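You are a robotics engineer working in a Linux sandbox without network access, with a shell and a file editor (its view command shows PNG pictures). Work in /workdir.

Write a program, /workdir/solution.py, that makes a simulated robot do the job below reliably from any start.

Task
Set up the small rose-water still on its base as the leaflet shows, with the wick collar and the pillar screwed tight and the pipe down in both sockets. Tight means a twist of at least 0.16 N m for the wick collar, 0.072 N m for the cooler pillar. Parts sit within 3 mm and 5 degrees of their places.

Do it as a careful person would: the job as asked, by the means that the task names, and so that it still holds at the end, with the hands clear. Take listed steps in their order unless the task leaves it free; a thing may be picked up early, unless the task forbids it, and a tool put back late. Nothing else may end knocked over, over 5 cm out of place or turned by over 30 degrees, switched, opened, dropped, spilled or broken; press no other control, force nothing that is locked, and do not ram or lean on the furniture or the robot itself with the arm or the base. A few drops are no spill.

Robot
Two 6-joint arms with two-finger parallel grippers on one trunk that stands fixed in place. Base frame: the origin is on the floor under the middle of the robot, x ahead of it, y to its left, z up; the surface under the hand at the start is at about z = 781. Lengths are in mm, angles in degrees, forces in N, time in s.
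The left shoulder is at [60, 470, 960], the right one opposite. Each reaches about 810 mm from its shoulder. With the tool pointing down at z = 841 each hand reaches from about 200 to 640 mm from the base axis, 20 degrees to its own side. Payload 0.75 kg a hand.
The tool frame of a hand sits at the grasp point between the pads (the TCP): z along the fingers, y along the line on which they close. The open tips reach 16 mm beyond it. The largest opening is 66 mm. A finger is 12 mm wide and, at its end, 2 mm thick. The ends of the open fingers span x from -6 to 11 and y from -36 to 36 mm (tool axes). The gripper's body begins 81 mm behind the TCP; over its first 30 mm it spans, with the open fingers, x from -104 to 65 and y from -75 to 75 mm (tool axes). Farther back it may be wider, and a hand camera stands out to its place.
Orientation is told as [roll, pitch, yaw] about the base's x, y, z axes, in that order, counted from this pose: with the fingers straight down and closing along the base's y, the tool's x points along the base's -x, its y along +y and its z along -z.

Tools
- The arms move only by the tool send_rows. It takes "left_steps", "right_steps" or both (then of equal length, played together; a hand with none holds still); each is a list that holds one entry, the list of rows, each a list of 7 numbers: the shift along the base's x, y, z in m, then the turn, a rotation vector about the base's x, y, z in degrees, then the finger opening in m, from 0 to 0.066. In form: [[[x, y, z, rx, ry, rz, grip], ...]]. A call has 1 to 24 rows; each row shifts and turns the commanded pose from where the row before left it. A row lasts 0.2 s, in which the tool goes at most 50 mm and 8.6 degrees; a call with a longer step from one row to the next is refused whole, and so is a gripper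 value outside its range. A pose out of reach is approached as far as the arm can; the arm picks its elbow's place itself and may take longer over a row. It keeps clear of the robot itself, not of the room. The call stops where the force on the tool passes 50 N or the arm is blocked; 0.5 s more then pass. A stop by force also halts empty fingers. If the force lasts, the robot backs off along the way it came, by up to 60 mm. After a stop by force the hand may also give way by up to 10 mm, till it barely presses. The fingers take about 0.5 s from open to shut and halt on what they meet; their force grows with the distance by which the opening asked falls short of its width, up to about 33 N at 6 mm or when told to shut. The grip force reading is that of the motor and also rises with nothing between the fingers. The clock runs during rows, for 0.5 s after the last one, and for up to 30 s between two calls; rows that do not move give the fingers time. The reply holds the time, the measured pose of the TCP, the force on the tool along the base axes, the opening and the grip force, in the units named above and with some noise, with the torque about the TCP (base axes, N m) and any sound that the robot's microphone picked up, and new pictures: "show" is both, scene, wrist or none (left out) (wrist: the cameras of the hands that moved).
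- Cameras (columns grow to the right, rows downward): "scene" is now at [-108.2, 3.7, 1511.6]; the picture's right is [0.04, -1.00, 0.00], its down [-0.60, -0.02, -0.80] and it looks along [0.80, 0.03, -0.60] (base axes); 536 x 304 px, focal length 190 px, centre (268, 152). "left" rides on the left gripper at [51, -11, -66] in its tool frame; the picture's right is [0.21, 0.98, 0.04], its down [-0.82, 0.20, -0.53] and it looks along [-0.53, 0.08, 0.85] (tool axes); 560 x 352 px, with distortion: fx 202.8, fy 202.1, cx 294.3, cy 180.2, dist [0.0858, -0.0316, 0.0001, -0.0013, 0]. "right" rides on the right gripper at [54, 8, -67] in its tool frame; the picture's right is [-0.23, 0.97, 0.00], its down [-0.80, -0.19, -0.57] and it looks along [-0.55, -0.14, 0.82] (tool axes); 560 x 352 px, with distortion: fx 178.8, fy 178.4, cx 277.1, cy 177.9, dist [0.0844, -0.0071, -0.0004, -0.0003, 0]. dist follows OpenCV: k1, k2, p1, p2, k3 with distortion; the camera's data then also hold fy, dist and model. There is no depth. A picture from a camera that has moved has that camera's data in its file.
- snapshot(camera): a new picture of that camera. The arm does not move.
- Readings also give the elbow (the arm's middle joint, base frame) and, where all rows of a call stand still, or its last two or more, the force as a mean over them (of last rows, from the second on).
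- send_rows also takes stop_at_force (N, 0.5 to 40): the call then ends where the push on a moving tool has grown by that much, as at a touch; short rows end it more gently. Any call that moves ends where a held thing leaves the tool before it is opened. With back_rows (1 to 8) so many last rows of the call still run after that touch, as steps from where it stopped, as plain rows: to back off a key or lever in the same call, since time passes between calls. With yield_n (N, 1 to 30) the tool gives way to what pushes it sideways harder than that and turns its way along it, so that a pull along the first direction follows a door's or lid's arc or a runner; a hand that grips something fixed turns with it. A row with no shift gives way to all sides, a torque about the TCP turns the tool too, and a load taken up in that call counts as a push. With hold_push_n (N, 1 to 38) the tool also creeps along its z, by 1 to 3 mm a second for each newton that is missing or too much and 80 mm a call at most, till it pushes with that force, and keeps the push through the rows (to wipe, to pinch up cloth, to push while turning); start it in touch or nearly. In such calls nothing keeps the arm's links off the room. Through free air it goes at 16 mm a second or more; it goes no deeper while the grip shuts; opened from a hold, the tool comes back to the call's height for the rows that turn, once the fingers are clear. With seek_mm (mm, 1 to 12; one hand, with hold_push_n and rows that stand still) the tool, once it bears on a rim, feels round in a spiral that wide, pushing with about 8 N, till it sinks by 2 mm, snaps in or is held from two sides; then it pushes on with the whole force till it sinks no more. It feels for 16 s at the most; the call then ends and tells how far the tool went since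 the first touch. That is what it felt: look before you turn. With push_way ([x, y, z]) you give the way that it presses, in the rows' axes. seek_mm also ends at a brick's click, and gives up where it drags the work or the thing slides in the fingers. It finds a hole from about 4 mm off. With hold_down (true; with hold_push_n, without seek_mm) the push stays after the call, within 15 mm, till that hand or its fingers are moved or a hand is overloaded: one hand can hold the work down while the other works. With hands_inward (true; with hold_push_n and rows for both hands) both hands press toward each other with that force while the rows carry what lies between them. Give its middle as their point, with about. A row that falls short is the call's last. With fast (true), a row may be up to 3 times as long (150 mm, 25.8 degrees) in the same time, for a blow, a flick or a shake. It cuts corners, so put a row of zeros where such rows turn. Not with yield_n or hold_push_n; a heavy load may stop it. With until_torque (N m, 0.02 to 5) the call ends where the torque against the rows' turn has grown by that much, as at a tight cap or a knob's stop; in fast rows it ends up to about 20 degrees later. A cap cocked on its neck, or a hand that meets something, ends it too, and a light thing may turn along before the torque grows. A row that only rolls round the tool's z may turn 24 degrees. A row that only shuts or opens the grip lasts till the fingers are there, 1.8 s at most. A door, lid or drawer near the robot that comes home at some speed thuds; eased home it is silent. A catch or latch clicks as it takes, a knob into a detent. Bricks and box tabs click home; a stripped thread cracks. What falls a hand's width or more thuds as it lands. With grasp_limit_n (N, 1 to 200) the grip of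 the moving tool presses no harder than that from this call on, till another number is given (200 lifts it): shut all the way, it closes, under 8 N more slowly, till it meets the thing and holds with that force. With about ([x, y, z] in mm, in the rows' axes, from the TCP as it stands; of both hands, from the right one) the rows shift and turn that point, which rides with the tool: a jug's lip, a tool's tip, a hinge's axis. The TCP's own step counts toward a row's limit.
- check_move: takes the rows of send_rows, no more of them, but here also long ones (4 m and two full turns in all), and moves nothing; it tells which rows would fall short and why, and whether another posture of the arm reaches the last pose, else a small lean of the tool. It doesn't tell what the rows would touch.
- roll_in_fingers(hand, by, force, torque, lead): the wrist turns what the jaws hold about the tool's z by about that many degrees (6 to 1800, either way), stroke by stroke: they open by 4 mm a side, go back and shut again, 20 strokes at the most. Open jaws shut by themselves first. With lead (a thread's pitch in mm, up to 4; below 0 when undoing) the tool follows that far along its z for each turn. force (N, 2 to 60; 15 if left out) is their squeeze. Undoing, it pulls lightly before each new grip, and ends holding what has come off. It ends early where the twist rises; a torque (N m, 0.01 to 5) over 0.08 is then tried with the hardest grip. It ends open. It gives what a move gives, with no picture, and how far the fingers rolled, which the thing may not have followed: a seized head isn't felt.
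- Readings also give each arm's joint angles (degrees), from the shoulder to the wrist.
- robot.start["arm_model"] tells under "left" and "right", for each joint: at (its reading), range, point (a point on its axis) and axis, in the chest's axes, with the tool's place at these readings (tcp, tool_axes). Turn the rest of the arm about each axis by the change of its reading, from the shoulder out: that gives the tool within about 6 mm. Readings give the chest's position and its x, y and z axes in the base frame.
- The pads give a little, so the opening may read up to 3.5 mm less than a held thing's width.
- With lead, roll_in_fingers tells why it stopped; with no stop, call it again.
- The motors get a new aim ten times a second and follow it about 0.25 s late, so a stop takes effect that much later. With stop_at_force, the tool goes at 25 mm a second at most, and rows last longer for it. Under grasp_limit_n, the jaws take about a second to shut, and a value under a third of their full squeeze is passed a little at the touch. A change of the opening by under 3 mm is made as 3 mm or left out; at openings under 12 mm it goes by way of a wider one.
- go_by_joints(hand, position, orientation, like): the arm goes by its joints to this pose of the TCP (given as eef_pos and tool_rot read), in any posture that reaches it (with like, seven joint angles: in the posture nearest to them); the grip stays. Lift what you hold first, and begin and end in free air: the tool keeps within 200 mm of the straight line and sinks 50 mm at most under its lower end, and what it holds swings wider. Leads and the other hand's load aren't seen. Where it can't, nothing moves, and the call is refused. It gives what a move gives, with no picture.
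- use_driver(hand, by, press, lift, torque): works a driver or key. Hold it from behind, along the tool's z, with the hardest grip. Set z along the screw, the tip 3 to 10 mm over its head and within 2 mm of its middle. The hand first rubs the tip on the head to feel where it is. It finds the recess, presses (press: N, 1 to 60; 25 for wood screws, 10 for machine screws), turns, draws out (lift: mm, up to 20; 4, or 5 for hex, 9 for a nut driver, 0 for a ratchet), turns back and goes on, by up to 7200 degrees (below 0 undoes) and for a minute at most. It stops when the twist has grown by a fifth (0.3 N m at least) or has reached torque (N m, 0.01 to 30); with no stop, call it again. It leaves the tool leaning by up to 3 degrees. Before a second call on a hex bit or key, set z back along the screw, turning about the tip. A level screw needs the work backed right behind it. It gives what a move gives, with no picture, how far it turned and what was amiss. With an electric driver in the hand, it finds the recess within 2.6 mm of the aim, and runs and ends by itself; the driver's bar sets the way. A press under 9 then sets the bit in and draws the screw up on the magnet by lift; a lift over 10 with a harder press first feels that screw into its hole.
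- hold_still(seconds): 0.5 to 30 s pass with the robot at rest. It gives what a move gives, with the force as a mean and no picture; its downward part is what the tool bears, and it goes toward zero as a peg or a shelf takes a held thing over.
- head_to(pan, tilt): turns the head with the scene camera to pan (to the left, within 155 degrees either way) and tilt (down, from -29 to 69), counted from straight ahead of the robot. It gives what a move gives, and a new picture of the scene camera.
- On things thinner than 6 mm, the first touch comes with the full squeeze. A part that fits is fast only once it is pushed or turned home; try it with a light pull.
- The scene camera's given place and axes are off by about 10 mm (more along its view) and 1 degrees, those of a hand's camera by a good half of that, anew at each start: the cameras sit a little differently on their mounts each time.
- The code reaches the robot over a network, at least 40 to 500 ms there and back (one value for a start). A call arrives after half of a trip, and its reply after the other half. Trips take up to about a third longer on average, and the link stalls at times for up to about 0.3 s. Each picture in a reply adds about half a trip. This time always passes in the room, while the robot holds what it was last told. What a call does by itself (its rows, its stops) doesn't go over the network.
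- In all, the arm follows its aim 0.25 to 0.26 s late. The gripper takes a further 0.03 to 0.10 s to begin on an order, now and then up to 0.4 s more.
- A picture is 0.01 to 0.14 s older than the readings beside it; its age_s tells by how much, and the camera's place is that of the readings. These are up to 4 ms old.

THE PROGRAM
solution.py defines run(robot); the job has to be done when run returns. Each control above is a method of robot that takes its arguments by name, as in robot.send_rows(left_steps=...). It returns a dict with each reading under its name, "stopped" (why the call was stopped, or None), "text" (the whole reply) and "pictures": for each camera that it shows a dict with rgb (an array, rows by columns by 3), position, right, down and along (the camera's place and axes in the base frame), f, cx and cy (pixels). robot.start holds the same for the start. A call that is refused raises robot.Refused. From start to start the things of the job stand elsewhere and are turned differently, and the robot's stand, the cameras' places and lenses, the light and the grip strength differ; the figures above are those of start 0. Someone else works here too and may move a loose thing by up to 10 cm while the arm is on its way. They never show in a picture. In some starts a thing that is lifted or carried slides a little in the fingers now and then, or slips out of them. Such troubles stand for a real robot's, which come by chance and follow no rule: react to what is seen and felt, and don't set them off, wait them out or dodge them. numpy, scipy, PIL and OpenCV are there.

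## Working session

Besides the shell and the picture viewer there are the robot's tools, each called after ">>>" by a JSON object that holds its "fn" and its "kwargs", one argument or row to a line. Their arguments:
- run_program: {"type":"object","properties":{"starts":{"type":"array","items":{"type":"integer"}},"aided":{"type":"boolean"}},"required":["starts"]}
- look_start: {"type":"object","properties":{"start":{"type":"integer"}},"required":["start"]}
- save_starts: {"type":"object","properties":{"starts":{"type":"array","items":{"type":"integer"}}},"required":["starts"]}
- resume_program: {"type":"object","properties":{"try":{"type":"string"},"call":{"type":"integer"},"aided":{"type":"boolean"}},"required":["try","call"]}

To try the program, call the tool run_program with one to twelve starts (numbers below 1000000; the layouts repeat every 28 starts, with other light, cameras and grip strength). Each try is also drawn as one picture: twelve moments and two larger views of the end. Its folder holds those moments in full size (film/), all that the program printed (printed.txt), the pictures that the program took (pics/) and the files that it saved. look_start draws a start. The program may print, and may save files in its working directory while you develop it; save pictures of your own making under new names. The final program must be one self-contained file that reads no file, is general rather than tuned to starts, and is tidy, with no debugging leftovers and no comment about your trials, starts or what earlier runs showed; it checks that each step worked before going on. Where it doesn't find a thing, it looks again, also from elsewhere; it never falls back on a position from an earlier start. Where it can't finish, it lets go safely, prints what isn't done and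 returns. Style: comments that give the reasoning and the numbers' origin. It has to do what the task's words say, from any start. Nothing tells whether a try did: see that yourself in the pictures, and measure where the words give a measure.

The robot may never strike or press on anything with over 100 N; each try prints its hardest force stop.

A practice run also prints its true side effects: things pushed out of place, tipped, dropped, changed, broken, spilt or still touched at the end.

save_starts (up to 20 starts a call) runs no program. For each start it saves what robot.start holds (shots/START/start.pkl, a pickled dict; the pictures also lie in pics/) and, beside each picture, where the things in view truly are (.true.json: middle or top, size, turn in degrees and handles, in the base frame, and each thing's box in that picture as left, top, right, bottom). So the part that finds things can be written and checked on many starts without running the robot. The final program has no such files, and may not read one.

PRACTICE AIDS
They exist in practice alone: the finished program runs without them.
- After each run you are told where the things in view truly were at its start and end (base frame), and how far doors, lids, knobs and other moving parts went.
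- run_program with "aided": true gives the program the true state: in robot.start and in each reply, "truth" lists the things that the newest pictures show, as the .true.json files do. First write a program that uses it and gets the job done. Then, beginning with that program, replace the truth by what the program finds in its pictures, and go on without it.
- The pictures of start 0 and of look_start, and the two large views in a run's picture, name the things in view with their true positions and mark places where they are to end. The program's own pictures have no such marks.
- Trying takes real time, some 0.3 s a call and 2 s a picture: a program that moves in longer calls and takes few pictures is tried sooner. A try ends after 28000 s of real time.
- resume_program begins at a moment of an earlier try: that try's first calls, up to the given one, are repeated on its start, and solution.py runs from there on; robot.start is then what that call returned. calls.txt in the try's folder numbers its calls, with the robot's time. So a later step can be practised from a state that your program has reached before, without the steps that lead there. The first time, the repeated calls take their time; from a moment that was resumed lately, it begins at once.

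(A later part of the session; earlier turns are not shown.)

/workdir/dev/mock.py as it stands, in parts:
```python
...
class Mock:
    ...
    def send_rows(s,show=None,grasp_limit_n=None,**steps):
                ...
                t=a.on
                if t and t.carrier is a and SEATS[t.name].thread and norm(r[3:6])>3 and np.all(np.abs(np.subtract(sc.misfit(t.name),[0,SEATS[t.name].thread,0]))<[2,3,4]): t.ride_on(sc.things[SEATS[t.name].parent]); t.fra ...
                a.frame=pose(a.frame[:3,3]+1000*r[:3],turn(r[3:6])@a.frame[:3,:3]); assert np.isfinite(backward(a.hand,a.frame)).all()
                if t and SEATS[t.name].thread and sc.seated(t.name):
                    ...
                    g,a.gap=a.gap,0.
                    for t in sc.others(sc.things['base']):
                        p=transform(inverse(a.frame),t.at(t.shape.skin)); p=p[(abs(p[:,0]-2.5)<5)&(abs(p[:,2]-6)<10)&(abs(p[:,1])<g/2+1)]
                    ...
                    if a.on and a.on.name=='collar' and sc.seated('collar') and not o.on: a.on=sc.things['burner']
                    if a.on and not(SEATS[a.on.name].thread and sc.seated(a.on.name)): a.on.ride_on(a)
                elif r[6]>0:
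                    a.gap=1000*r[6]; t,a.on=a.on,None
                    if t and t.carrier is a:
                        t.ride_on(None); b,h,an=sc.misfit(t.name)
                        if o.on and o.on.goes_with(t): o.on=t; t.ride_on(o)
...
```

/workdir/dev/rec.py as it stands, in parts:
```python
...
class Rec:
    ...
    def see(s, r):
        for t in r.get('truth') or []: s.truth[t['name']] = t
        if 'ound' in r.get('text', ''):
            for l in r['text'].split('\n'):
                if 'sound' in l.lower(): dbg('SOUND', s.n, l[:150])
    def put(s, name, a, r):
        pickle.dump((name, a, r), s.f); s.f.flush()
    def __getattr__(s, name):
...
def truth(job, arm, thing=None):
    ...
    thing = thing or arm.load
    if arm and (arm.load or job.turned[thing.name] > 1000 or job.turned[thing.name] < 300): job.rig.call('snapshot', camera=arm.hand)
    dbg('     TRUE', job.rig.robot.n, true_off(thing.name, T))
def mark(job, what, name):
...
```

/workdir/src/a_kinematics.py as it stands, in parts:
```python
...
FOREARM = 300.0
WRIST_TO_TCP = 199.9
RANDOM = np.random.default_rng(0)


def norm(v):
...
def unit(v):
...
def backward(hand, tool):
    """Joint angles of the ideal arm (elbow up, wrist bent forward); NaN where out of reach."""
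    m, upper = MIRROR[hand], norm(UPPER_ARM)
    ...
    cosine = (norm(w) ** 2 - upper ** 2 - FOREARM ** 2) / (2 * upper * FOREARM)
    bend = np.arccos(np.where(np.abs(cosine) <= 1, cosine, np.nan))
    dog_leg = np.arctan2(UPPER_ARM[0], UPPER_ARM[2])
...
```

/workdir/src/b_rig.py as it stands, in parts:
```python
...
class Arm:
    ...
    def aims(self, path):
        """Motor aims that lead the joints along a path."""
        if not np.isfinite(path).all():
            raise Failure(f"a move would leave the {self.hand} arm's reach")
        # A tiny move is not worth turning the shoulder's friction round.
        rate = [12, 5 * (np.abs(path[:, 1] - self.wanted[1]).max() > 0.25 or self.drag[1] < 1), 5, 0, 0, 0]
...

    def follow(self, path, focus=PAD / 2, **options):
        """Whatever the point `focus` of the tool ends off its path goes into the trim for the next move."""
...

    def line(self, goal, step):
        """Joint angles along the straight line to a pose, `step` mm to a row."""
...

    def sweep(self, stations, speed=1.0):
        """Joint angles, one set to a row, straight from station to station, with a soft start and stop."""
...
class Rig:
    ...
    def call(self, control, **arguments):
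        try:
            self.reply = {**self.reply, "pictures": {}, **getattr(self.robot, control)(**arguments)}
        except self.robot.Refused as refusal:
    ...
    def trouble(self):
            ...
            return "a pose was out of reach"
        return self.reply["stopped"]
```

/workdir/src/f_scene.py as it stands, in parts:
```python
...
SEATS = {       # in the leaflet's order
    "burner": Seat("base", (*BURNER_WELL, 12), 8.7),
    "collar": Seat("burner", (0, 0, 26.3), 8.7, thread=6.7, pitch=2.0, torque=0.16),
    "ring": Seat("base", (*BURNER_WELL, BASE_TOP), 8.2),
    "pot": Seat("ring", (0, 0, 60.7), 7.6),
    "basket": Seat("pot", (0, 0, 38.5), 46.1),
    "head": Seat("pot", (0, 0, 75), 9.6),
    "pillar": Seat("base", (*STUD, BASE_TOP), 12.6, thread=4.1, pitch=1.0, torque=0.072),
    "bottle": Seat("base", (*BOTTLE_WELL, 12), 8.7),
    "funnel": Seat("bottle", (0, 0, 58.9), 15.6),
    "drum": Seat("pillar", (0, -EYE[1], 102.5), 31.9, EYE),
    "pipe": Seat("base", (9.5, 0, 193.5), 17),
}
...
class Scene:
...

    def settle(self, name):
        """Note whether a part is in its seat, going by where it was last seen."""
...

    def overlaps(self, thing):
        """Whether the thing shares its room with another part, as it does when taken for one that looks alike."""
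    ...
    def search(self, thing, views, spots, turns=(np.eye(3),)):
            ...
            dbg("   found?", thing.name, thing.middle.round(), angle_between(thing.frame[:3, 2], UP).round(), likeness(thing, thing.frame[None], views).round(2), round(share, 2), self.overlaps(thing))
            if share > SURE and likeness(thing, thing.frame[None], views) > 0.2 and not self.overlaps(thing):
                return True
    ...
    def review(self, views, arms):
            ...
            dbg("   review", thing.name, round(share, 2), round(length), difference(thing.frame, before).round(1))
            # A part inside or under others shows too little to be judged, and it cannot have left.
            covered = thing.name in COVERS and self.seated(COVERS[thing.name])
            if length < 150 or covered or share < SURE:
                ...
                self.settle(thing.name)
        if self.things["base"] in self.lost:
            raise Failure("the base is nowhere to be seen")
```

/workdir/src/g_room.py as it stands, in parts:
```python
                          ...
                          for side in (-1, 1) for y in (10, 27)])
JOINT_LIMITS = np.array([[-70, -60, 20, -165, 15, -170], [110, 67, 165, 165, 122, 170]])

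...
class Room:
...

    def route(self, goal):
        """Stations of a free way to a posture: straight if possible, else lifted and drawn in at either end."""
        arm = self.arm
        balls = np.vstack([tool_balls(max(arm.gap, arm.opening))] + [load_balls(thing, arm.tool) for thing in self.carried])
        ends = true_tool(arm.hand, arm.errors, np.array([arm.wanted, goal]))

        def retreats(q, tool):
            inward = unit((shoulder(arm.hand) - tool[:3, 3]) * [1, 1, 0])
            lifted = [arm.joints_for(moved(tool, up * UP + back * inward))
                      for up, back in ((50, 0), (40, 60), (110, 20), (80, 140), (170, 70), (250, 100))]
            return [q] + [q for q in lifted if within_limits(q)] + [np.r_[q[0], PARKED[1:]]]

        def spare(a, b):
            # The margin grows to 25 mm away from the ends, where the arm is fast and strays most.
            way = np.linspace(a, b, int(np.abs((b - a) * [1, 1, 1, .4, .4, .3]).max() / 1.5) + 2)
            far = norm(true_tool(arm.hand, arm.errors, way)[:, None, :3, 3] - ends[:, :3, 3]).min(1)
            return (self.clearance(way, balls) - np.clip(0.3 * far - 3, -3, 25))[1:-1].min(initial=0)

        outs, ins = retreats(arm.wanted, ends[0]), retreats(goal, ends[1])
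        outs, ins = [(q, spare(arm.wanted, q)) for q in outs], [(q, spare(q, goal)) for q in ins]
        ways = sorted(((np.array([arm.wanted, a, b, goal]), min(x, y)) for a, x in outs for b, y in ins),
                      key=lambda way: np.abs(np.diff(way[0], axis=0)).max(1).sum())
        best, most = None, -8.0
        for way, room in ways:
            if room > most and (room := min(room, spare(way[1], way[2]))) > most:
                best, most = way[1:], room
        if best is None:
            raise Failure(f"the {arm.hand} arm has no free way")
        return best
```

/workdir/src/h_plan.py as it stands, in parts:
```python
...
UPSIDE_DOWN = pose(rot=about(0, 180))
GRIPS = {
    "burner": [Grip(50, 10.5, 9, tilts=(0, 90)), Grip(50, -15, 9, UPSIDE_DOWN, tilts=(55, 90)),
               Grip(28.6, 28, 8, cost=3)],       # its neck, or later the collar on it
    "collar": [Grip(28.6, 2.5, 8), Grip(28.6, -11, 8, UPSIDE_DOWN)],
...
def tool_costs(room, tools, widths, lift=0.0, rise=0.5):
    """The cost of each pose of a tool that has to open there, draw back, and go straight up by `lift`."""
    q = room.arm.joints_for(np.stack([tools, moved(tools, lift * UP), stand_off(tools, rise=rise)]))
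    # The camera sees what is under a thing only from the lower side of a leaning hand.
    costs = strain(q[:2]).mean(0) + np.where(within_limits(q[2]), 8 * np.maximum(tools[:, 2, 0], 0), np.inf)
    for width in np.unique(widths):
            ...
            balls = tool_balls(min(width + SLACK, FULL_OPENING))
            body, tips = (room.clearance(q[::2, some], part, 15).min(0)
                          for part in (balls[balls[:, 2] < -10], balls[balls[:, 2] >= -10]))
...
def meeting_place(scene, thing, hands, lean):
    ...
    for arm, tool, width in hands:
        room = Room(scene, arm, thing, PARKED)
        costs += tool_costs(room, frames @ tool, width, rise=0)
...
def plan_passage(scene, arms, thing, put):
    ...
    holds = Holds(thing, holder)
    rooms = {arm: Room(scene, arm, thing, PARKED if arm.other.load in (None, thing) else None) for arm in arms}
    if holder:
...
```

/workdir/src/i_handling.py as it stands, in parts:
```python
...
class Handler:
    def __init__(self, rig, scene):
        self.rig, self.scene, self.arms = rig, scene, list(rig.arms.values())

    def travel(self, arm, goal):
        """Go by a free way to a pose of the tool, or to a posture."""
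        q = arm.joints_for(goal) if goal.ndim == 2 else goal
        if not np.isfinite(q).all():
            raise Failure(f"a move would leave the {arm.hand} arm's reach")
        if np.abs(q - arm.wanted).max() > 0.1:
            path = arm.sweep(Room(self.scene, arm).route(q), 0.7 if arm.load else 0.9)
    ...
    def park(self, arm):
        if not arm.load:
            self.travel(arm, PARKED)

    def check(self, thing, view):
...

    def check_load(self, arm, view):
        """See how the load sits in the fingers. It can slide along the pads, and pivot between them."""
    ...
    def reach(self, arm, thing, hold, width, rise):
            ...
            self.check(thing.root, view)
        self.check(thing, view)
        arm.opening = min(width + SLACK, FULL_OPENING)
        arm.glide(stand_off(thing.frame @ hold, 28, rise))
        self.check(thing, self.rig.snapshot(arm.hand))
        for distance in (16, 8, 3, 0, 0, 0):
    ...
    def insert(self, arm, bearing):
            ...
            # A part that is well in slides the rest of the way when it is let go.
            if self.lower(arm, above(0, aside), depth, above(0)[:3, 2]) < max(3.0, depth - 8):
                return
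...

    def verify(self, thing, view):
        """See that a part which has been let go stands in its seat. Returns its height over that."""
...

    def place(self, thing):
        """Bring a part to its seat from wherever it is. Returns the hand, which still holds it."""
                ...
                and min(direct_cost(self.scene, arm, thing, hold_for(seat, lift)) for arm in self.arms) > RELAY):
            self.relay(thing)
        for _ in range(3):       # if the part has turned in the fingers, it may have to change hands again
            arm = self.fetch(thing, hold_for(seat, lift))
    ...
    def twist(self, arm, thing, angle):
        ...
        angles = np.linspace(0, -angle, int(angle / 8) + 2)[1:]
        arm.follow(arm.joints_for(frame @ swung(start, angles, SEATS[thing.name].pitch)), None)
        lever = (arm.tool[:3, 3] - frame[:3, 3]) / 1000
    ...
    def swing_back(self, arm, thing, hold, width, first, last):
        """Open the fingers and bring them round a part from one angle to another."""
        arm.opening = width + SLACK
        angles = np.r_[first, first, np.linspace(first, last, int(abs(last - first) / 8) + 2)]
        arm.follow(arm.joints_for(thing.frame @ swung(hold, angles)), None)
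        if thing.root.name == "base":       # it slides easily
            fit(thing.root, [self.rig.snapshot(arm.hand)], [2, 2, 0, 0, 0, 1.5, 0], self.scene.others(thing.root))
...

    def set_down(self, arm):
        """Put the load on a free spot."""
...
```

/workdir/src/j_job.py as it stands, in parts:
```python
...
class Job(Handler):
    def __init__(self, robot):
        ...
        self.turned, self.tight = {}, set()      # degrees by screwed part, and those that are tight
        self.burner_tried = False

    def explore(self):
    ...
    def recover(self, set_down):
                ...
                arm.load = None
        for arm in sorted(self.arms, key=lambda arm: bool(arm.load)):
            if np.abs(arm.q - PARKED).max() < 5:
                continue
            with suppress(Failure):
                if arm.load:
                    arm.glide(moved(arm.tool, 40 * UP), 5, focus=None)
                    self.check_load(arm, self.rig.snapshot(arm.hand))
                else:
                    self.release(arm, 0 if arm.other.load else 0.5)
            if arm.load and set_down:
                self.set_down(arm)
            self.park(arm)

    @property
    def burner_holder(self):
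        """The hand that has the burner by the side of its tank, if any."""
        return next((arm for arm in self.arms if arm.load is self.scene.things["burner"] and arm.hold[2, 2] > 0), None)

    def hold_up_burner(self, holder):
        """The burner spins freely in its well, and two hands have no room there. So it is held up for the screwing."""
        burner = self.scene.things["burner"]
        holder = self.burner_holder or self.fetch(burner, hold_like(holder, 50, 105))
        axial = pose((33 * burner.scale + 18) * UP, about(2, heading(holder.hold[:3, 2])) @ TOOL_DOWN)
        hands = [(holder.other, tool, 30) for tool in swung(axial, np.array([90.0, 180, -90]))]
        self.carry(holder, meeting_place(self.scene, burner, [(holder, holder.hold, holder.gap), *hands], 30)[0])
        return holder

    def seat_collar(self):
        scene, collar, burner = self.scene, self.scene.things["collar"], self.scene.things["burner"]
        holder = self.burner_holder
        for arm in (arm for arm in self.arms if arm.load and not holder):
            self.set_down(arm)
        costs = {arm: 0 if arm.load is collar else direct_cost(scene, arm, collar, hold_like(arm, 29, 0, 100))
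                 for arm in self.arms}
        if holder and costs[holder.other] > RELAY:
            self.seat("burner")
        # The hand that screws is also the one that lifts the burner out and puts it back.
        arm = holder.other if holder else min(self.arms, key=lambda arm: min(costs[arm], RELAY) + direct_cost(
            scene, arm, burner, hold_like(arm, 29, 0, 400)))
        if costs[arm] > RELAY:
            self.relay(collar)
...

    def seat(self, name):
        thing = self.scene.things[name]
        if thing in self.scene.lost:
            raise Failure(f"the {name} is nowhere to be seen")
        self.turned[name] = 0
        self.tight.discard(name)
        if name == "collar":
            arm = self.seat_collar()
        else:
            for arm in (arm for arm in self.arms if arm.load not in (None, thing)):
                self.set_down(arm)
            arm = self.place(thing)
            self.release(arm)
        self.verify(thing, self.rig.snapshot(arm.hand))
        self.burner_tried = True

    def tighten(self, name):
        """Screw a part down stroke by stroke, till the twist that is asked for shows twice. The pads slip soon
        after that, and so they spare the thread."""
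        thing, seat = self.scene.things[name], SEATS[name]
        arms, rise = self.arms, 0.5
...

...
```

```bash
cd /workdir
cat > dev/ed.py <<'E'
import glob
def sub(f,a,b,n=1):
    p=glob.glob(f'/workdir/src/{f}_*.py')[0]; s=open(p).read(); assert s.count(a)==n,(f,s.count(a),a[:70]); open(p,'w').write(s.replace(a,b))
def span(f,a,z,b):
    """replace from the start of a up to the start of z (z=None: to the end)"""
    p=glob.glob(f'/workdir/src/{f}_*.py')[0]; s=open(p).read(); assert s.count(a)==1,(f,s.count(a),a[:70]); i=s.index(a); j=len(s) if z is None else s.index(z,i+1); open(p,'w').write(s[:i]+b+s[j:])
E
cd dev; python3 - <<'E'
from ed import *
# ---- kinematics
sub('a','(elbow up, wrist bent forward); NaN where out of reach."""','(elbow up, wrist bent forward). Toward a pose out of reach it is stretched."""')
sub('a','np.arccos(np.where(np.abs(cosine) <= 1, cosine, np.nan))','np.arccos(np.clip(cosine, -1, 1))')
sub('a','''WRIST_TO_TCP = 199.9
''','''WRIST_TO_TCP = 199.9
# The joints' ranges, less the 3 to 5 degrees that the robot keeps off their ends, and short of a straight elbow or wrist.
JOINT_RANGE = np.array([[-170, -100, 16, -170, 5, -170], [170, 67.5, 173, 170, 122, 170]])
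''')
# ---- rig
sub('b','''        if not np.isfinite(path).all():
            raise Failure(f"a move would leave the {self.hand} arm's reach")
''','')
span('b','    def line(self','    def sweep','''    def trace(self, tools, focus=None, **options):
        """Lead the tool through these poses, as nearly as the joints' ranges allow."""
        path = np.unwrap(np.vstack([self.wanted, self.joints_for(tools)]), period=360, axis=0)[1:].clip(*JOINT_RANGE)
        if norm(difference(true_tool(self.hand, self.errors, path), tools)).max() > 20:
            raise Failure(f"a move would leave the {self.hand} arm's reach")
        self.follow(path, focus, **options)

    def glide(self, goal, step=10, focus=PAD / 2):
        """Go straight to a pose, `step` mm to a row."""
        start = true_tool(self.hand, self.errors, self.wanted)
        way = difference(goal, start)
        share = np.linspace(0, 1, int(max(norm(way[:3]) / step, norm(way[3:]) / 4)) + 2)[1:, None]
        self.trace(pose(start[:3, 3] + share * way[:3], turn(share * way[3:]) @ start[:3, :3]), focus)

''')
sub('b','def follow(self, path, focus=PAD / 2, **options):','def follow(self, path, focus, **options):')
sub('b','{**self.reply, "pictures": {}, **getattr','{**self.reply, "pictures": {}, "heard": "", **getattr')
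sub('b','''        return self.reply["stopped"]''','''        if "thud" in str(self.reply["heard"]):
            return "something was heard to fall"
        return self.reply["stopped"]''')
# ---- scene
sub('f','Seat("base", (*BURNER_WELL, 12), 8.7)','Seat("base", (*BURNER_WELL, 13), 8.7)')
sub('f','Seat("base", (*BOTTLE_WELL, 12), 8.7)','Seat("base", (*BOTTLE_WELL, 13), 8.7)')
sub('f','(*BURNER_WELL, BASE_TOP), 8.2)','(*BURNER_WELL, 20.6), 8.2)')
sub('f','(*STUD, BASE_TOP), 12.6','(*STUD, 20.3), 12.6')
sub('f','(0, 0, 60.7), 7.6','(0, 0, 60.3), 7.6')
sub('f','(9.5, 0, 193.5), 17','(9.5, 0, 194.5), 17')
span('f','    def settle(self','    def overlaps','''    def covered(self, thing):
        """A part inside or under others shows too little to be judged, and it cannot have left."""
        return thing.name in COVERS and self.seated(COVERS[thing.name])

    def gone(self, thing, views):
        """Whether these pictures show the thing's place well, and nothing like it there."""
        before = thing.local
        share, length = fit(thing, views, [1.5, 1.5, 1.5, 0, 0, 0, 0], self.others(thing))
        thing.local = before
        if length > 150 and share < 0.35: dbg("   gone?", thing.name, round(share, 2), round(length))  # dbg
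        return length > 150 and share < 0.55 * SURE

''')
sub('f','if share > SURE and likeness(thing, thing.frame[None], views) > 0.2 and not','if share > SURE and share * likeness(thing, thing.frame[None], views) > 0.08 and not')
span('f','            # A part inside or under others shows too little to be judged, and it cannot have left.\n            covered','        if self.things["base"] in self.lost','''            judged = length > 150 and not self.covered(thing)
            if judged and share < SURE:
                self.lost.add(thing)
            # The close look at a part in its seat counts for more than these far ones, unless it has clearly moved.
            if judged and share > SURE and (not thing.carrier or norm(difference(thing.frame, before)) > 8):
                thing.ride_on(None)
            else:
                thing.frame = before
        for thing in (thing for thing in things if thing in self.lost):
            thing.ride_on(None)
            self.find(thing, views)
''')
# ---- room
sub('g','JOINT_LIMITS = np.array([[-70, -60, 20, -165, 15, -170], [110, 67, 165, 165, 122, 170]])','JOINT_LIMITS = np.array([[-70, -60, 21, -162, 15, -162], [110, 66.5, 165, 162, 120, 162]])    # plans leave room to correct')
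span('g','    def route(self',None,'''    def route(self, goal):
        """Stations of a free way to a posture: straight if possible, else drawn back or lifted at either end."""
        arm = self.arm
        balls = np.vstack([tool_balls(max(arm.gap, arm.opening))] + [load_balls(thing, arm.tool) for thing in self.carried])
        ends = np.array([arm.wanted, goal])
        tools = true_tool(arm.hand, arm.errors, ends)
        # The margin is small at the ends, so that a hand can leave a tight spot. It grows to 25 mm on the way,
        # where the arm is fast and strays most.
        least = np.clip(self.clearance(ends, balls) - 1, [-np.inf, 0], 4)

        def retreats(q, tool):
            ways = np.array([UP, unit((shoulder(arm.hand) - tool[:3, 3]) * [1, 1, 0]), -tool[:3, 2]])
            shifts = [(50, 0, 0), (10, 0, 70), (40, 60, 0), (110, 20, 0), (40, 0, 130), (80, 140, 0), (170, 70, 0),
                      (250, 100, 0)] @ ways
            return [q, *filter(within_limits, arm.joints_for(moved(tool, shifts))), np.r_[q[0], PARKED[1:]]]

        def spare(a, b):
            """0 if the margin is kept all the way; -1 if too little of it is left."""
            way = np.linspace(a, b, int(np.abs((b - a) * [1, 1, 1, .4, .4, .3]).max() / 0.4) + 2)
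            away = [norm(difference(true_tool(arm.hand, arm.errors, way), tool) * [1, 1, 1, 2, 2, 2]) for tool in tools]
            margin = np.minimum((least[:, None] + 0.2 * np.array(away)).min(0), 25)
            some = (margin < 18) | (np.arange(len(way)) % 4 == 0)
            gaps = self.clearance(way[some], balls) - margin[some]
            return (gaps / (1 + 0.55 * np.maximum(margin[some], 0))).min(initial=0)

        outs, ins = ([(q, spare(end, q)) for q in retreats(end, tool)] for end, tool in zip(ends, tools))
        ways = sorted(((np.array([arm.wanted, a, b, goal]), min(x, y)) for a, x in outs for b, y in ins),
                      key=lambda way: np.abs(np.diff(way[0], axis=0)).max(1).sum())
        best, most = None, -1.0
        for way, room in ways:
            if room > most and (room := min(room, spare(way[1], way[2]))) > most:
                best, most = way[1:], room + 0.05
        if most < 0: dbg("   route", round(most - 0.05, 2), least.round(1))  # dbg
        if best is None:
            raise Failure(f"the {arm.hand} arm has no free way")
        return best
''')
# ---- plan
sub('h','''    q = room.arm.joints_for(np.stack([tools, moved(tools, lift * UP), stand_off(tools, rise=rise)]))''',
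'''    q = room.arm.joints_for(np.stack([tools, moved(tools, lift * UP), stand_off(tools, 25, rise), stand_off(tools, rise=rise)]))''')
sub('h','np.where(within_limits(q[2]), 8','np.where(within_limits(q).all(0), 8')
sub('h','room.clearance(q[::2, some], part, 15)','room.clearance(q[:, some], part, 15)')
sub('h','Room(scene, arm, thing, PARKED if arm.other.load in (None, thing) else None)','Room(scene, arm, thing, PARKED)')
open('/workdir/src/h_plan.py','a').write('''

def lookout(scene, arm, thing, eyes):
    """A posture from which the camera has a near and clear view of a thing, from another side than these eyes."""
    q = RANDOM.uniform([0, -25, 35, -70, 25, -120], [85, 55, 135, 70, 110, 120], (20000, 6))
    cameras = true_tool(arm.hand, arm.errors, q) @ inverse(arm.view.tool) @ arm.view.frame
    points = thing.at(RANDOM.choice(thing.shape.skin, 16))
    seen = arm.view.sees(transform(arm.view.frame @ inverse(cameras), points))
    ways = cameras[:, :3, 3] - thing.middle
    apart = np.min([angle_between(ways, eye - thing.middle) for eye in eyes], 0)
    # Heights show best from the side; the rim of a seat hides least from above.
    costs = (norm(ways) / 8 + np.maximum(60 - apart, 0) / 3 + np.abs(angle_between(ways, UP) - 60) / 4 - 40 * seen.mean(1))
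    some = np.argsort(costs)[:600]
    some = some[Room(scene, arm).clearance(q[some], tool_balls(arm.opening), 40) > 35][:20]
    if not len(some):
        raise Failure(f"there is no place to see the {thing.name} from")
    triangles = np.vstack([other.at(other.shape.triangles) for other in scene.others(thing) if other.carrier]
                          + [np.zeros((0, 3, 3))])
    return q[min(some, key=lambda k: costs[k] + 40 * hidden(cameras[k, :3, 3], points, triangles).mean())]


def far_reach(base, frames):
    """By how much the stud and the burner's well lie too far from the shoulders on their sides, with the base in these
    frames. At 700 mm a hand can turn the pillar by 80 degrees a stroke, at 760 mm hardly at all."""
    stud, well = (transform(frames, base.scale * np.array([[*spot, 0]]))[..., 0, :2] for spot in (STUD, BURNER_WELL))
    near_stud, near_well = (shoulder(hand)[:2] for hand in HANDS[::1 if base.frame[1, 0] > 0 else -1])
    return np.maximum(norm(stud - near_stud) - 700, norm(well - near_well) - 670)


def nearer_place(scene):
    """A frame for the base that is easier to reach. It stays well within the 50 mm and 30 degrees that are allowed."""
    base, count = scene.things["base"], 1500
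    shifts = about(2, RANDOM.uniform(0, 360, count))[..., 0] * np.linspace(0, 1, count)[:, None] ** 0.5 * 32
    yaws = RANDOM.uniform(-14, 14, count) * (np.arange(count) > 0)
    frames = moved(base.frame, shifts) @ pose(rot=about(2, yaws))
    rim = np.clip(about(2, np.arange(0, 360, 3)) @ [200, 0, 0], [*-BASE_HALF, 10], [*BASE_HALF, 10])
    rims = transform(frames, base.scale * rim)
    skins = cKDTree(np.vstack([scene.clutter] + [other.at(other.shape.skin[::5]) for other in scene.others(base)]))
    gaps = np.min([skins.query(rims, distance_upper_bound=40)[0] - 25] + [board.distance(rims) for board in scene.boards], 0)
    costs = np.maximum(far_reach(base, frames), 0) + norm(shifts) / 8 + np.abs(yaws) / 3
    return frames[np.where(gaps.min(1) >= min(gaps[0].min(), 6), costs, np.inf).argmin()]
''')
# ---- handling
sub('i','''        self.rig, self.scene, self.arms = rig, scene, list(rig.arms.values())
''','''        self.rig, self.scene, self.arms = rig, scene, list(rig.arms.values())
        self.doubted = set()       # things that have been missed once
''')
sub('i','''        q = arm.joints_for(goal) if goal.ndim == 2 else goal
        if not np.isfinite(q).all():
            raise Failure(f"a move would leave the {arm.hand} arm's reach")
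''','''        q = arm.joints_for(goal).clip(*JOINT_RANGE) if goal.ndim == 2 else goal
''')
sub('i','''        if not arm.load:
            self.travel(arm, PARKED)
''','''        """Take an arm out of the other's way. A load is swung aside about the shoulder, so that it keeps its tilt."""
        if not arm.load:
            self.travel(arm, PARKED)
        elif arm.q[0] > 15:
            inward = unit((shoulder(arm.hand) - arm.tool[:3, 3]) * [1, 1, 0])
            q = arm.joints_for(moved(arm.tool, np.linspace(0, 240, 13)[:, None] * (UP + 0.5 * inward)))
            q[:, 0] = 10
            balls = np.vstack([tool_balls(arm.gap), load_balls(arm.load, arm.tool)])
            self.travel(arm, q[np.argmax(within_limits(q) * Room(self.scene, arm).clearance(q, balls, 35))])
''')
sub('i','''    def check_load(self''','''    def check_others(self, thing, views):
        """A neighbour that has been moved may now be in the way. One that is just hard to see raises only one alarm."""
        for other in set(self.scene.others(thing)) - self.doubted:
            if norm(other.middle - thing.middle) < 250 and not self.scene.covered(other) and self.scene.gone(other, views):
                self.doubted.add(other)
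                raise Failure(f"the {other.name} seems to have moved")

    def check_load(self''')
sub('i','''        self.check(thing, view)
        arm.opening = min(width + SLACK, FULL''','''        self.check(thing, view)
        if rise:
            self.check_others(thing, [view])
        arm.opening = min(width + SLACK, FULL''')
sub('i','< max(3.0, depth - 8):','< max(4.5, depth - 8):')
span('i','    def verify(self','    def place(self','''    def verify(self, arm, thing):
        """See from two sides, or from more if in doubt, that a part stands in its seat. Returns its height over that."""
        scene, seat, views = self.scene, SEATS[thing.name], []
        parent, home = scene.things[seat.parent], pose(np.clip(scene.misfit(thing.name)[1], 0, seat.thread) * UP)
        yaw = 0 if thing.shape.round else 2
        spread = [0.5, 0.5, 2, 1, 1, 0] if seat.thread else [1, 1, 1.5, 1.5, 1.5, yaw]
        thing.ride_on(None)
        while len(views) < 4:
            thing.frame = scene.seat(thing.name) @ home
            if views:
                self.travel(arm, lookout(scene, arm, thing, [view.eye for view in views]))
            # Each picture is lined up by what bears the part, so the arm's own errors drop out.
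            latest, before = self.rig.snapshot(arm.hand), parent.root.frame
            self.check(parent.root, latest)
            for view in views:
                view.frame = parent.root.frame @ inverse(before) @ view.frame
            views.append(latest)
            thing.frame = scene.seat(thing.name) @ home
            if len(views) > 1:
                share, length = match(thing, views, spread, [4, 4, 10, 8, 8, 3 * yaw], scene.others(thing), seat.lead,
                                      thing.frame[:3, :3])
                beside, above, angle = scene.misfit(thing.name)
                dbg("   verify", thing.name, round(share, 2), round(length), np.round(scene.misfit(thing.name), 1))
                truth(self, None, thing)  # dbg
                # The task allows 3 mm and 5 degrees. A part that is caught on the rim of its seat is off by more.
                if share > 0.7 * SURE and length > 60 and beside < 3.5 and -4 < above < 3 + seat.thread and angle < 5.5:
                    thing.ride_on(parent)
                    self.check_others(thing, views)
                    return above
        raise Failure(f"the {thing.name} does not sit right")

''')
sub('i','            self.relay(thing)\n','            self.set_down(thing)\n')
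sub('i','arm.follow(arm.joints_for(frame @ swung(start, angles, SEATS[thing.name].pitch)), None)','arm.trace(frame @ swung(start, angles, SEATS[thing.name].pitch))')
sub('i','''        arm.opening = width + SLACK
        angles = np.r_[first, first, np.linspace(first, last, int(abs(last - first) / 8) + 2)]
        arm.follow(arm.joints_for(thing.frame @ swung(hold, angles)), None)
''','''        arm.grip(width + SLACK)
        arm.trace(thing.frame @ swung(hold, np.linspace(first, last, int(abs(last - first) / 8) + 2)))
''')
span('i','    def set_down(self',None,'''    def set_down(self, thing):
        """Put a part on a free spot, if possible upright and where both hands reach it."""
        frames, costs = resting_places(self.scene, thing)

        def costs_for(arm):
            return costs + tool_costs(Room(self.scene, arm, None, PARKED), frames @ arm.hold, arm.gap, 45)

        arm = thing.carrier
        if arm not in self.arms or not arm.other.load and costs_for(arm).min() > costs.min() + 50:
            arm = self.fetch(thing, hold_for(frames[costs.argmin()], 45))
        costs = costs_for(arm)
        if not np.isfinite(costs).any():
            raise Failure(f"there is no room to set the {thing.name} down")
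        self.park(arm.other)
        self.carry(arm, moved(frames[costs.argmin()], 45 * UP))
        self.lower(arm, frames[costs.argmin()], 10, UP)
        self.release(arm)
''')
sub('h','''GRIPS = {
''','''GRIPS = {
    "base": [Grip(3.5, BASE_TOP + 2.5, 5, pose([*BURNER_WELL, 0]), side * 52.5, (0, 55)) for side in (-1, 1)],   # its brass rim
''')
# ---- job
span('j','        for arm in sorted(self.arms, key=lambda arm: bool(arm.load)):','    def seat(self, name):','''        for arm in sorted(self.arms, key=lambda arm: bool(arm.load)):
            balls = np.vstack([tool_balls(arm.gap)] + ([load_balls(arm.load, arm.tool)] if arm.load else []))
            with suppress(Failure):
                if Room(self.scene, arm).clearance(arm.q, balls) < 20:
                    if arm.load:
                        arm.glide(moved(arm.tool, (-40 if arm is self.burner_holder else 40) * UP), 5, focus=None)
                    else:
                        self.release(arm, 0 if arm.other.load else 0.5)
            if arm.load:
                self.check_load(arm, self.rig.snapshot(arm.hand))
            self.park(arm)
        if set_down:
            self.free_hands()

    def free_hands(self, keep=None):
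        # The burner comes last: it may need the other hand.
        for thing in reversed(self.scene.things.values()):
            if thing.carrier in self.arms and thing is not keep:
                self.set_down(thing)

    def draw_nearer(self, name):
        """Slide the bare base by the stretch of its brass rim that is nearest to its middle."""
        base = self.scene.things[name]
        start, goal, holds, plans = base.frame, nearer_place(self.scene), Holds(base), []
        for arm in self.arms:
            room = Room(self.scene, arm, base, PARKED)
            costs = holds.costs_at(room, start, 0) + holds.costs_at(room, goal, 0) + norm(holds.tools[:, :2, 3]) / 2
            plans.append((costs.min(), arm, costs.argmin()))
        cost, arm, index = min(plans, key=lambda plan: plan[0])
        dbg("  base", difference(goal, start).round(), far_reach(base, start).round(), far_reach(base, goal).round(), round(cost, 1), arm.hand)
        if np.isfinite(cost) and far_reach(base, goal) < far_reach(base, start) - 8:
            self.reach(arm, base, holds.tools[index], holds.widths[index], 0.5)
            self.base_drawn = True
            arm.grip(0, grasp_limit_n=200.0)
            for _ in range(3):       # the soft arm falls short at first
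                arm.glide(goal @ holds.tools[index], 3)
            base.frame = arm.tool @ inverse(holds.tools[index])
            base.frame = pose([*base.frame[:2, 3], start[2, 3]], about(2, heading(base.frame[:3, 0])))
            arm.glide(arm.tool, focus=None)
            self.release(arm)
            self.take_stock()
            dbg("  base", difference(base.frame, start).round(), far_reach(base, base.frame).round())
        self.base_drawn = True

    @property
    def burner_holder(self):
        """The hand that has the burner by the side of its tank, if any."""
        return next((arm for arm in self.arms if arm.load is self.scene.things["burner"] and arm.hold[2, 2] > -0.1), None)

    def hold_up_burner(self, holder):
        """The burner spins freely in its well, and two hands have no room there. So it is held up for the screwing."""
        burner = self.scene.things["burner"]
        axial = pose((33 * burner.scale + 18) * UP, about(2, heading(holder.hold[:3, 2])) @ TOOL_DOWN)
        hands = [(holder.other, tool, 30) for tool in swung(axial, np.array([90.0, 180, -90]))]
        self.park(holder.other)
        self.carry(holder, meeting_place(self.scene, burner, [(holder, holder.hold, holder.gap), *hands], 30)[0])

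    def seat_collar(self):
        scene, collar, burner = self.scene, self.scene.things["collar"], self.scene.things["burner"]
        holder = self.burner_holder
        if not holder:
            self.free_hands()
        costs = {arm: 0 if arm.load is collar else direct_cost(scene, arm, collar, hold_like(arm, 29, 0, 100))
                 for arm in self.arms}
        if holder and costs[holder.other] > RELAY:
            self.seat("burner")
        # The hand that screws is also the one that lifts the burner out and puts it back.
        arm = holder.other if holder else min(self.arms, key=lambda arm: min(costs[arm], RELAY) + direct_cost(
            scene, arm, burner, hold_like(arm, 29, 0, 400)))
        if costs[arm] > RELAY:
            self.set_down(collar)
        self.park(self.burner_holder or self.fetch(burner, hold_like(arm.other, 50, 105)))
        self.fetch(collar, hold_like(arm, 29, 0))
        self.hold_up_burner(arm.other)
        tools = self.scene.seat("collar") @ swung(moved(arm.hold, 5 * UP), BEARINGS)
        prices, spans = best_stroke(tool_costs(Room(self.scene, arm), tools, arm.gap, rise=0))
        if not np.isfinite(prices).any():
            raise Failure("the collar cannot be brought over the burner")
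        self.insert(arm, BEARINGS[prices.argmin()])
        # The first stroke is made before letting go, so that the thread holds the collar.
        collar.ride_on(burner)
        self.twist(arm, collar, spans[prices.argmin()])
        self.turned["collar"] = spans[prices.argmin()]
        self.release(arm, rise=0)
        return arm

''')
span('j','    def seat(self, name):','    def work(self','''    def seat(self, name):
        thing = self.scene.things[name]
        if thing in self.scene.lost:
            raise Failure(f"the {name} is nowhere to be seen")
        if not thing.carrier and norm(self.scene.misfit(name)) < 15:       # after a mishap it may be home all the same
            with suppress(Failure):
                self.verify(min(self.arms, key=lambda arm: (bool(arm.load), norm(thing.middle - shoulder(arm.hand)))), thing)
        if not self.scene.seated(name):
            self.turned[name] = 0
            self.tight.discard(name)
            if name == "collar":
                arm = self.seat_collar()
            else:
                self.free_hands(keep=thing)
                arm = self.place(thing)
                self.release(arm)
            self.verify(arm, thing)
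        self.burner_tried = True

    def tighten(self, name):
        """Screw a part down stroke by stroke, till the twist that is asked for has shown three times. The pads slip
        soon beyond it, and so they spare the thread."""
        thing, seat = self.scene.things[name], SEATS[name]
        arms, rise = self.arms, 0.5
        if name == "collar":
            holder = self.burner_holder
            if not holder or holder.q[0] < 15:
                holder = holder or self.fetch(thing.carrier, hold_like(None, 50, 105))
                self.hold_up_burner(holder)
            arms, rise = [holder.other], 0
        arm, hold, width, span = plan_strokes(self.scene, arms, thing, rise)
        if rise:
            self.park(arm.other)
        self.reach(arm, thing, hold, width, rise)
        # Pads that slip for long walk off a part sideways, so the torque is read every 20 degrees. The reading holds
        # the joints' friction. A stroke with open fingers, and the early strokes, tell how much that is at each stop.
        stops = int(np.ceil(span / 20))
        step = span / stops
        idle = [[self.twist(arm, thing, step)] for _ in range(stops)]
        due = 360 * seat.thread / seat.pitch
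        last = max(1.5 * due, self.turned[name] + due / 2)
        stop, firm, resists, squeeze = stops, [], False, 22.0
        while sum(firm[-5:]) < 3 and self.turned[name] < last:
            if stop == stops or resists:
                self.swing_back(arm, thing, hold, width, -stop * step, -(stop % stops) * step)
                self.shut(arm, thing, width, squeeze)
                stop %= stops
            torque = self.twist(arm, thing, step)
            excess = torque - np.median(idle[stop])
            self.turned[name] += step
            if self.turned[name] < due:
                thing.frame = thing.frame @ pose(-step * seat.pitch / 360 * UP)
            dbg("   stroke", round(self.turned[name]), round(torque, 3), round(excess, 3), squeeze, stop)
            truth(self, arm, thing)  # dbg
            if self.turned[name] < 0.65 * due and (len(idle[stop]) < 2 or excess < seat.torque):
                idle[stop].append(torque)
            else:
                # The reading scatters by 0.03 N m. Twice that is asked on top while the fingers have force to spare.
                firm.append(excess > seat.torque + 0.06 * (squeeze < 45))
                resists = excess > 0.06 or self.turned[name] > 1.25 * due
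                squeeze += 4 * (resists and not firm[-1])
            stop += 1
        self.release(arm, rise)
        if sum(firm[-5:]) >= 3:
            self.tight.add(name)
        if self.verify(arm, thing) > 2.5 or name not in self.tight:
            self.tight.discard(name)
            raise Failure(f"the {name} has not come down tight")

    def open_steps(self):
        """What is still to do, in the leaflet's order."""
        steps, base = [], self.scene.things.get("base")
        if base and far_reach(base, base.frame) > 20 and not (self.base_drawn or self.burner_tried):
            steps.append((self.draw_nearer, "base"))
        for name, seat in SEATS.items():
            if not base or not self.scene.seated(name):
                steps.append((self.seat, name))
            if seat.thread and name not in self.tight:
                steps.append((self.tighten, name))
        if self.burner_tried:       # it is out of its well while the collar is screwed on
            steps.sort(key=lambda step: step[1] != "collar")
        return steps

''')
sub('j','        self.burner_tried = False\n','        self.base_drawn = self.burner_tried = False\n')
E
cd /workdir; python3 - <<'E'
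s=open('dev/rec.py').read()
s=s.replace("""    if arm and (arm.load or job.turned[thing.name] > 1000 or job.turned[thing.name] < 300): job.rig.call('snapshot', camera=arm.hand)
""","")
s=s.replace("""        if 'ound' in r.get('text', ''):
            for l in r['text'].split('\\n'):
                if 'sound' in l.lower(): dbg('SOUND', s.n, l[:150])
""","""        if r.get('heard'): dbg('SOUND', s.n, r['heard'])
""")
open('dev/rec.py','w').write(s)
s=open('dev/mock.py').read()
s=s.replace("""                    for t in sc.others(sc.things['base']):""","""                    for t in sc.others(sc.things['base']) if s.t>40 else sc.others(None):""")
s=s.replace("""                t=a.on
                if t and t.carrier is a and SEATS""","""                t=a.on if a.on and a.on.name!='base' else None
                if t and t.carrier is a and SEATS""")
s=s.replace("if a.on and not(SEATS[a.on.name].thread","if a.on and not(a.on.name!='base' and SEATS[a.on.name].thread")
s=s.replace("""                    if t and t.carrier is a:
                        t.ride_on(None); b""","""                    if t and t.name=='base': t.ride_on(None); t.frame=pose([*t.frame[:2,3],sc.table],about(2,heading(t.frame[:3,0])))
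                    if t and t.carrier is a:
                        t.ride_on(None); b""")
s=s.replace("assert np.isfinite(backward(a.hand,a.frame)).all()","assert backward(a.hand,a.frame)[2]>12")
open('dev/mock.py','w').write(s)
E
python3 dev/build.py rec; (python3 dev/mock.py 2 3 > /tmp/o1.txt &  python3 dev/mock.py 18 13:collar > /tmp/o2.txt; wait); cat /tmp/o1.txt /tmp/o2.txt; grep -h "  base\|route\|gone" /tmp/mock_{2,3,18,13:collar}.txt | head -40
```

```text
## 2
The still is set up.
   1180 sim s 128 s; not home: []
## 3
The still is set up.
   1029 sim s 136 s; not home: []
## 18
The still is set up.
   1182 sim s 145 s; not home: []
## 13:collar
   DROP collar [522. -10. 819.] 132.0
Starting over with the collar: the collar has slipped out of the fingers.
The still is set up.
   1414 sim s 173 s; not home: []
  base [-26. -19.   0.   0.   0. -12.] 69.0 16.0 16.9 left
  base [-26. -19.   0.   0.  -0. -12.] 16.0
  base [-27. -12.   0.   0.   0. -14.] 59.0 5.0 14.4 left
  base [-27. -12.  -0.   0.   0. -14.] 5.0
```

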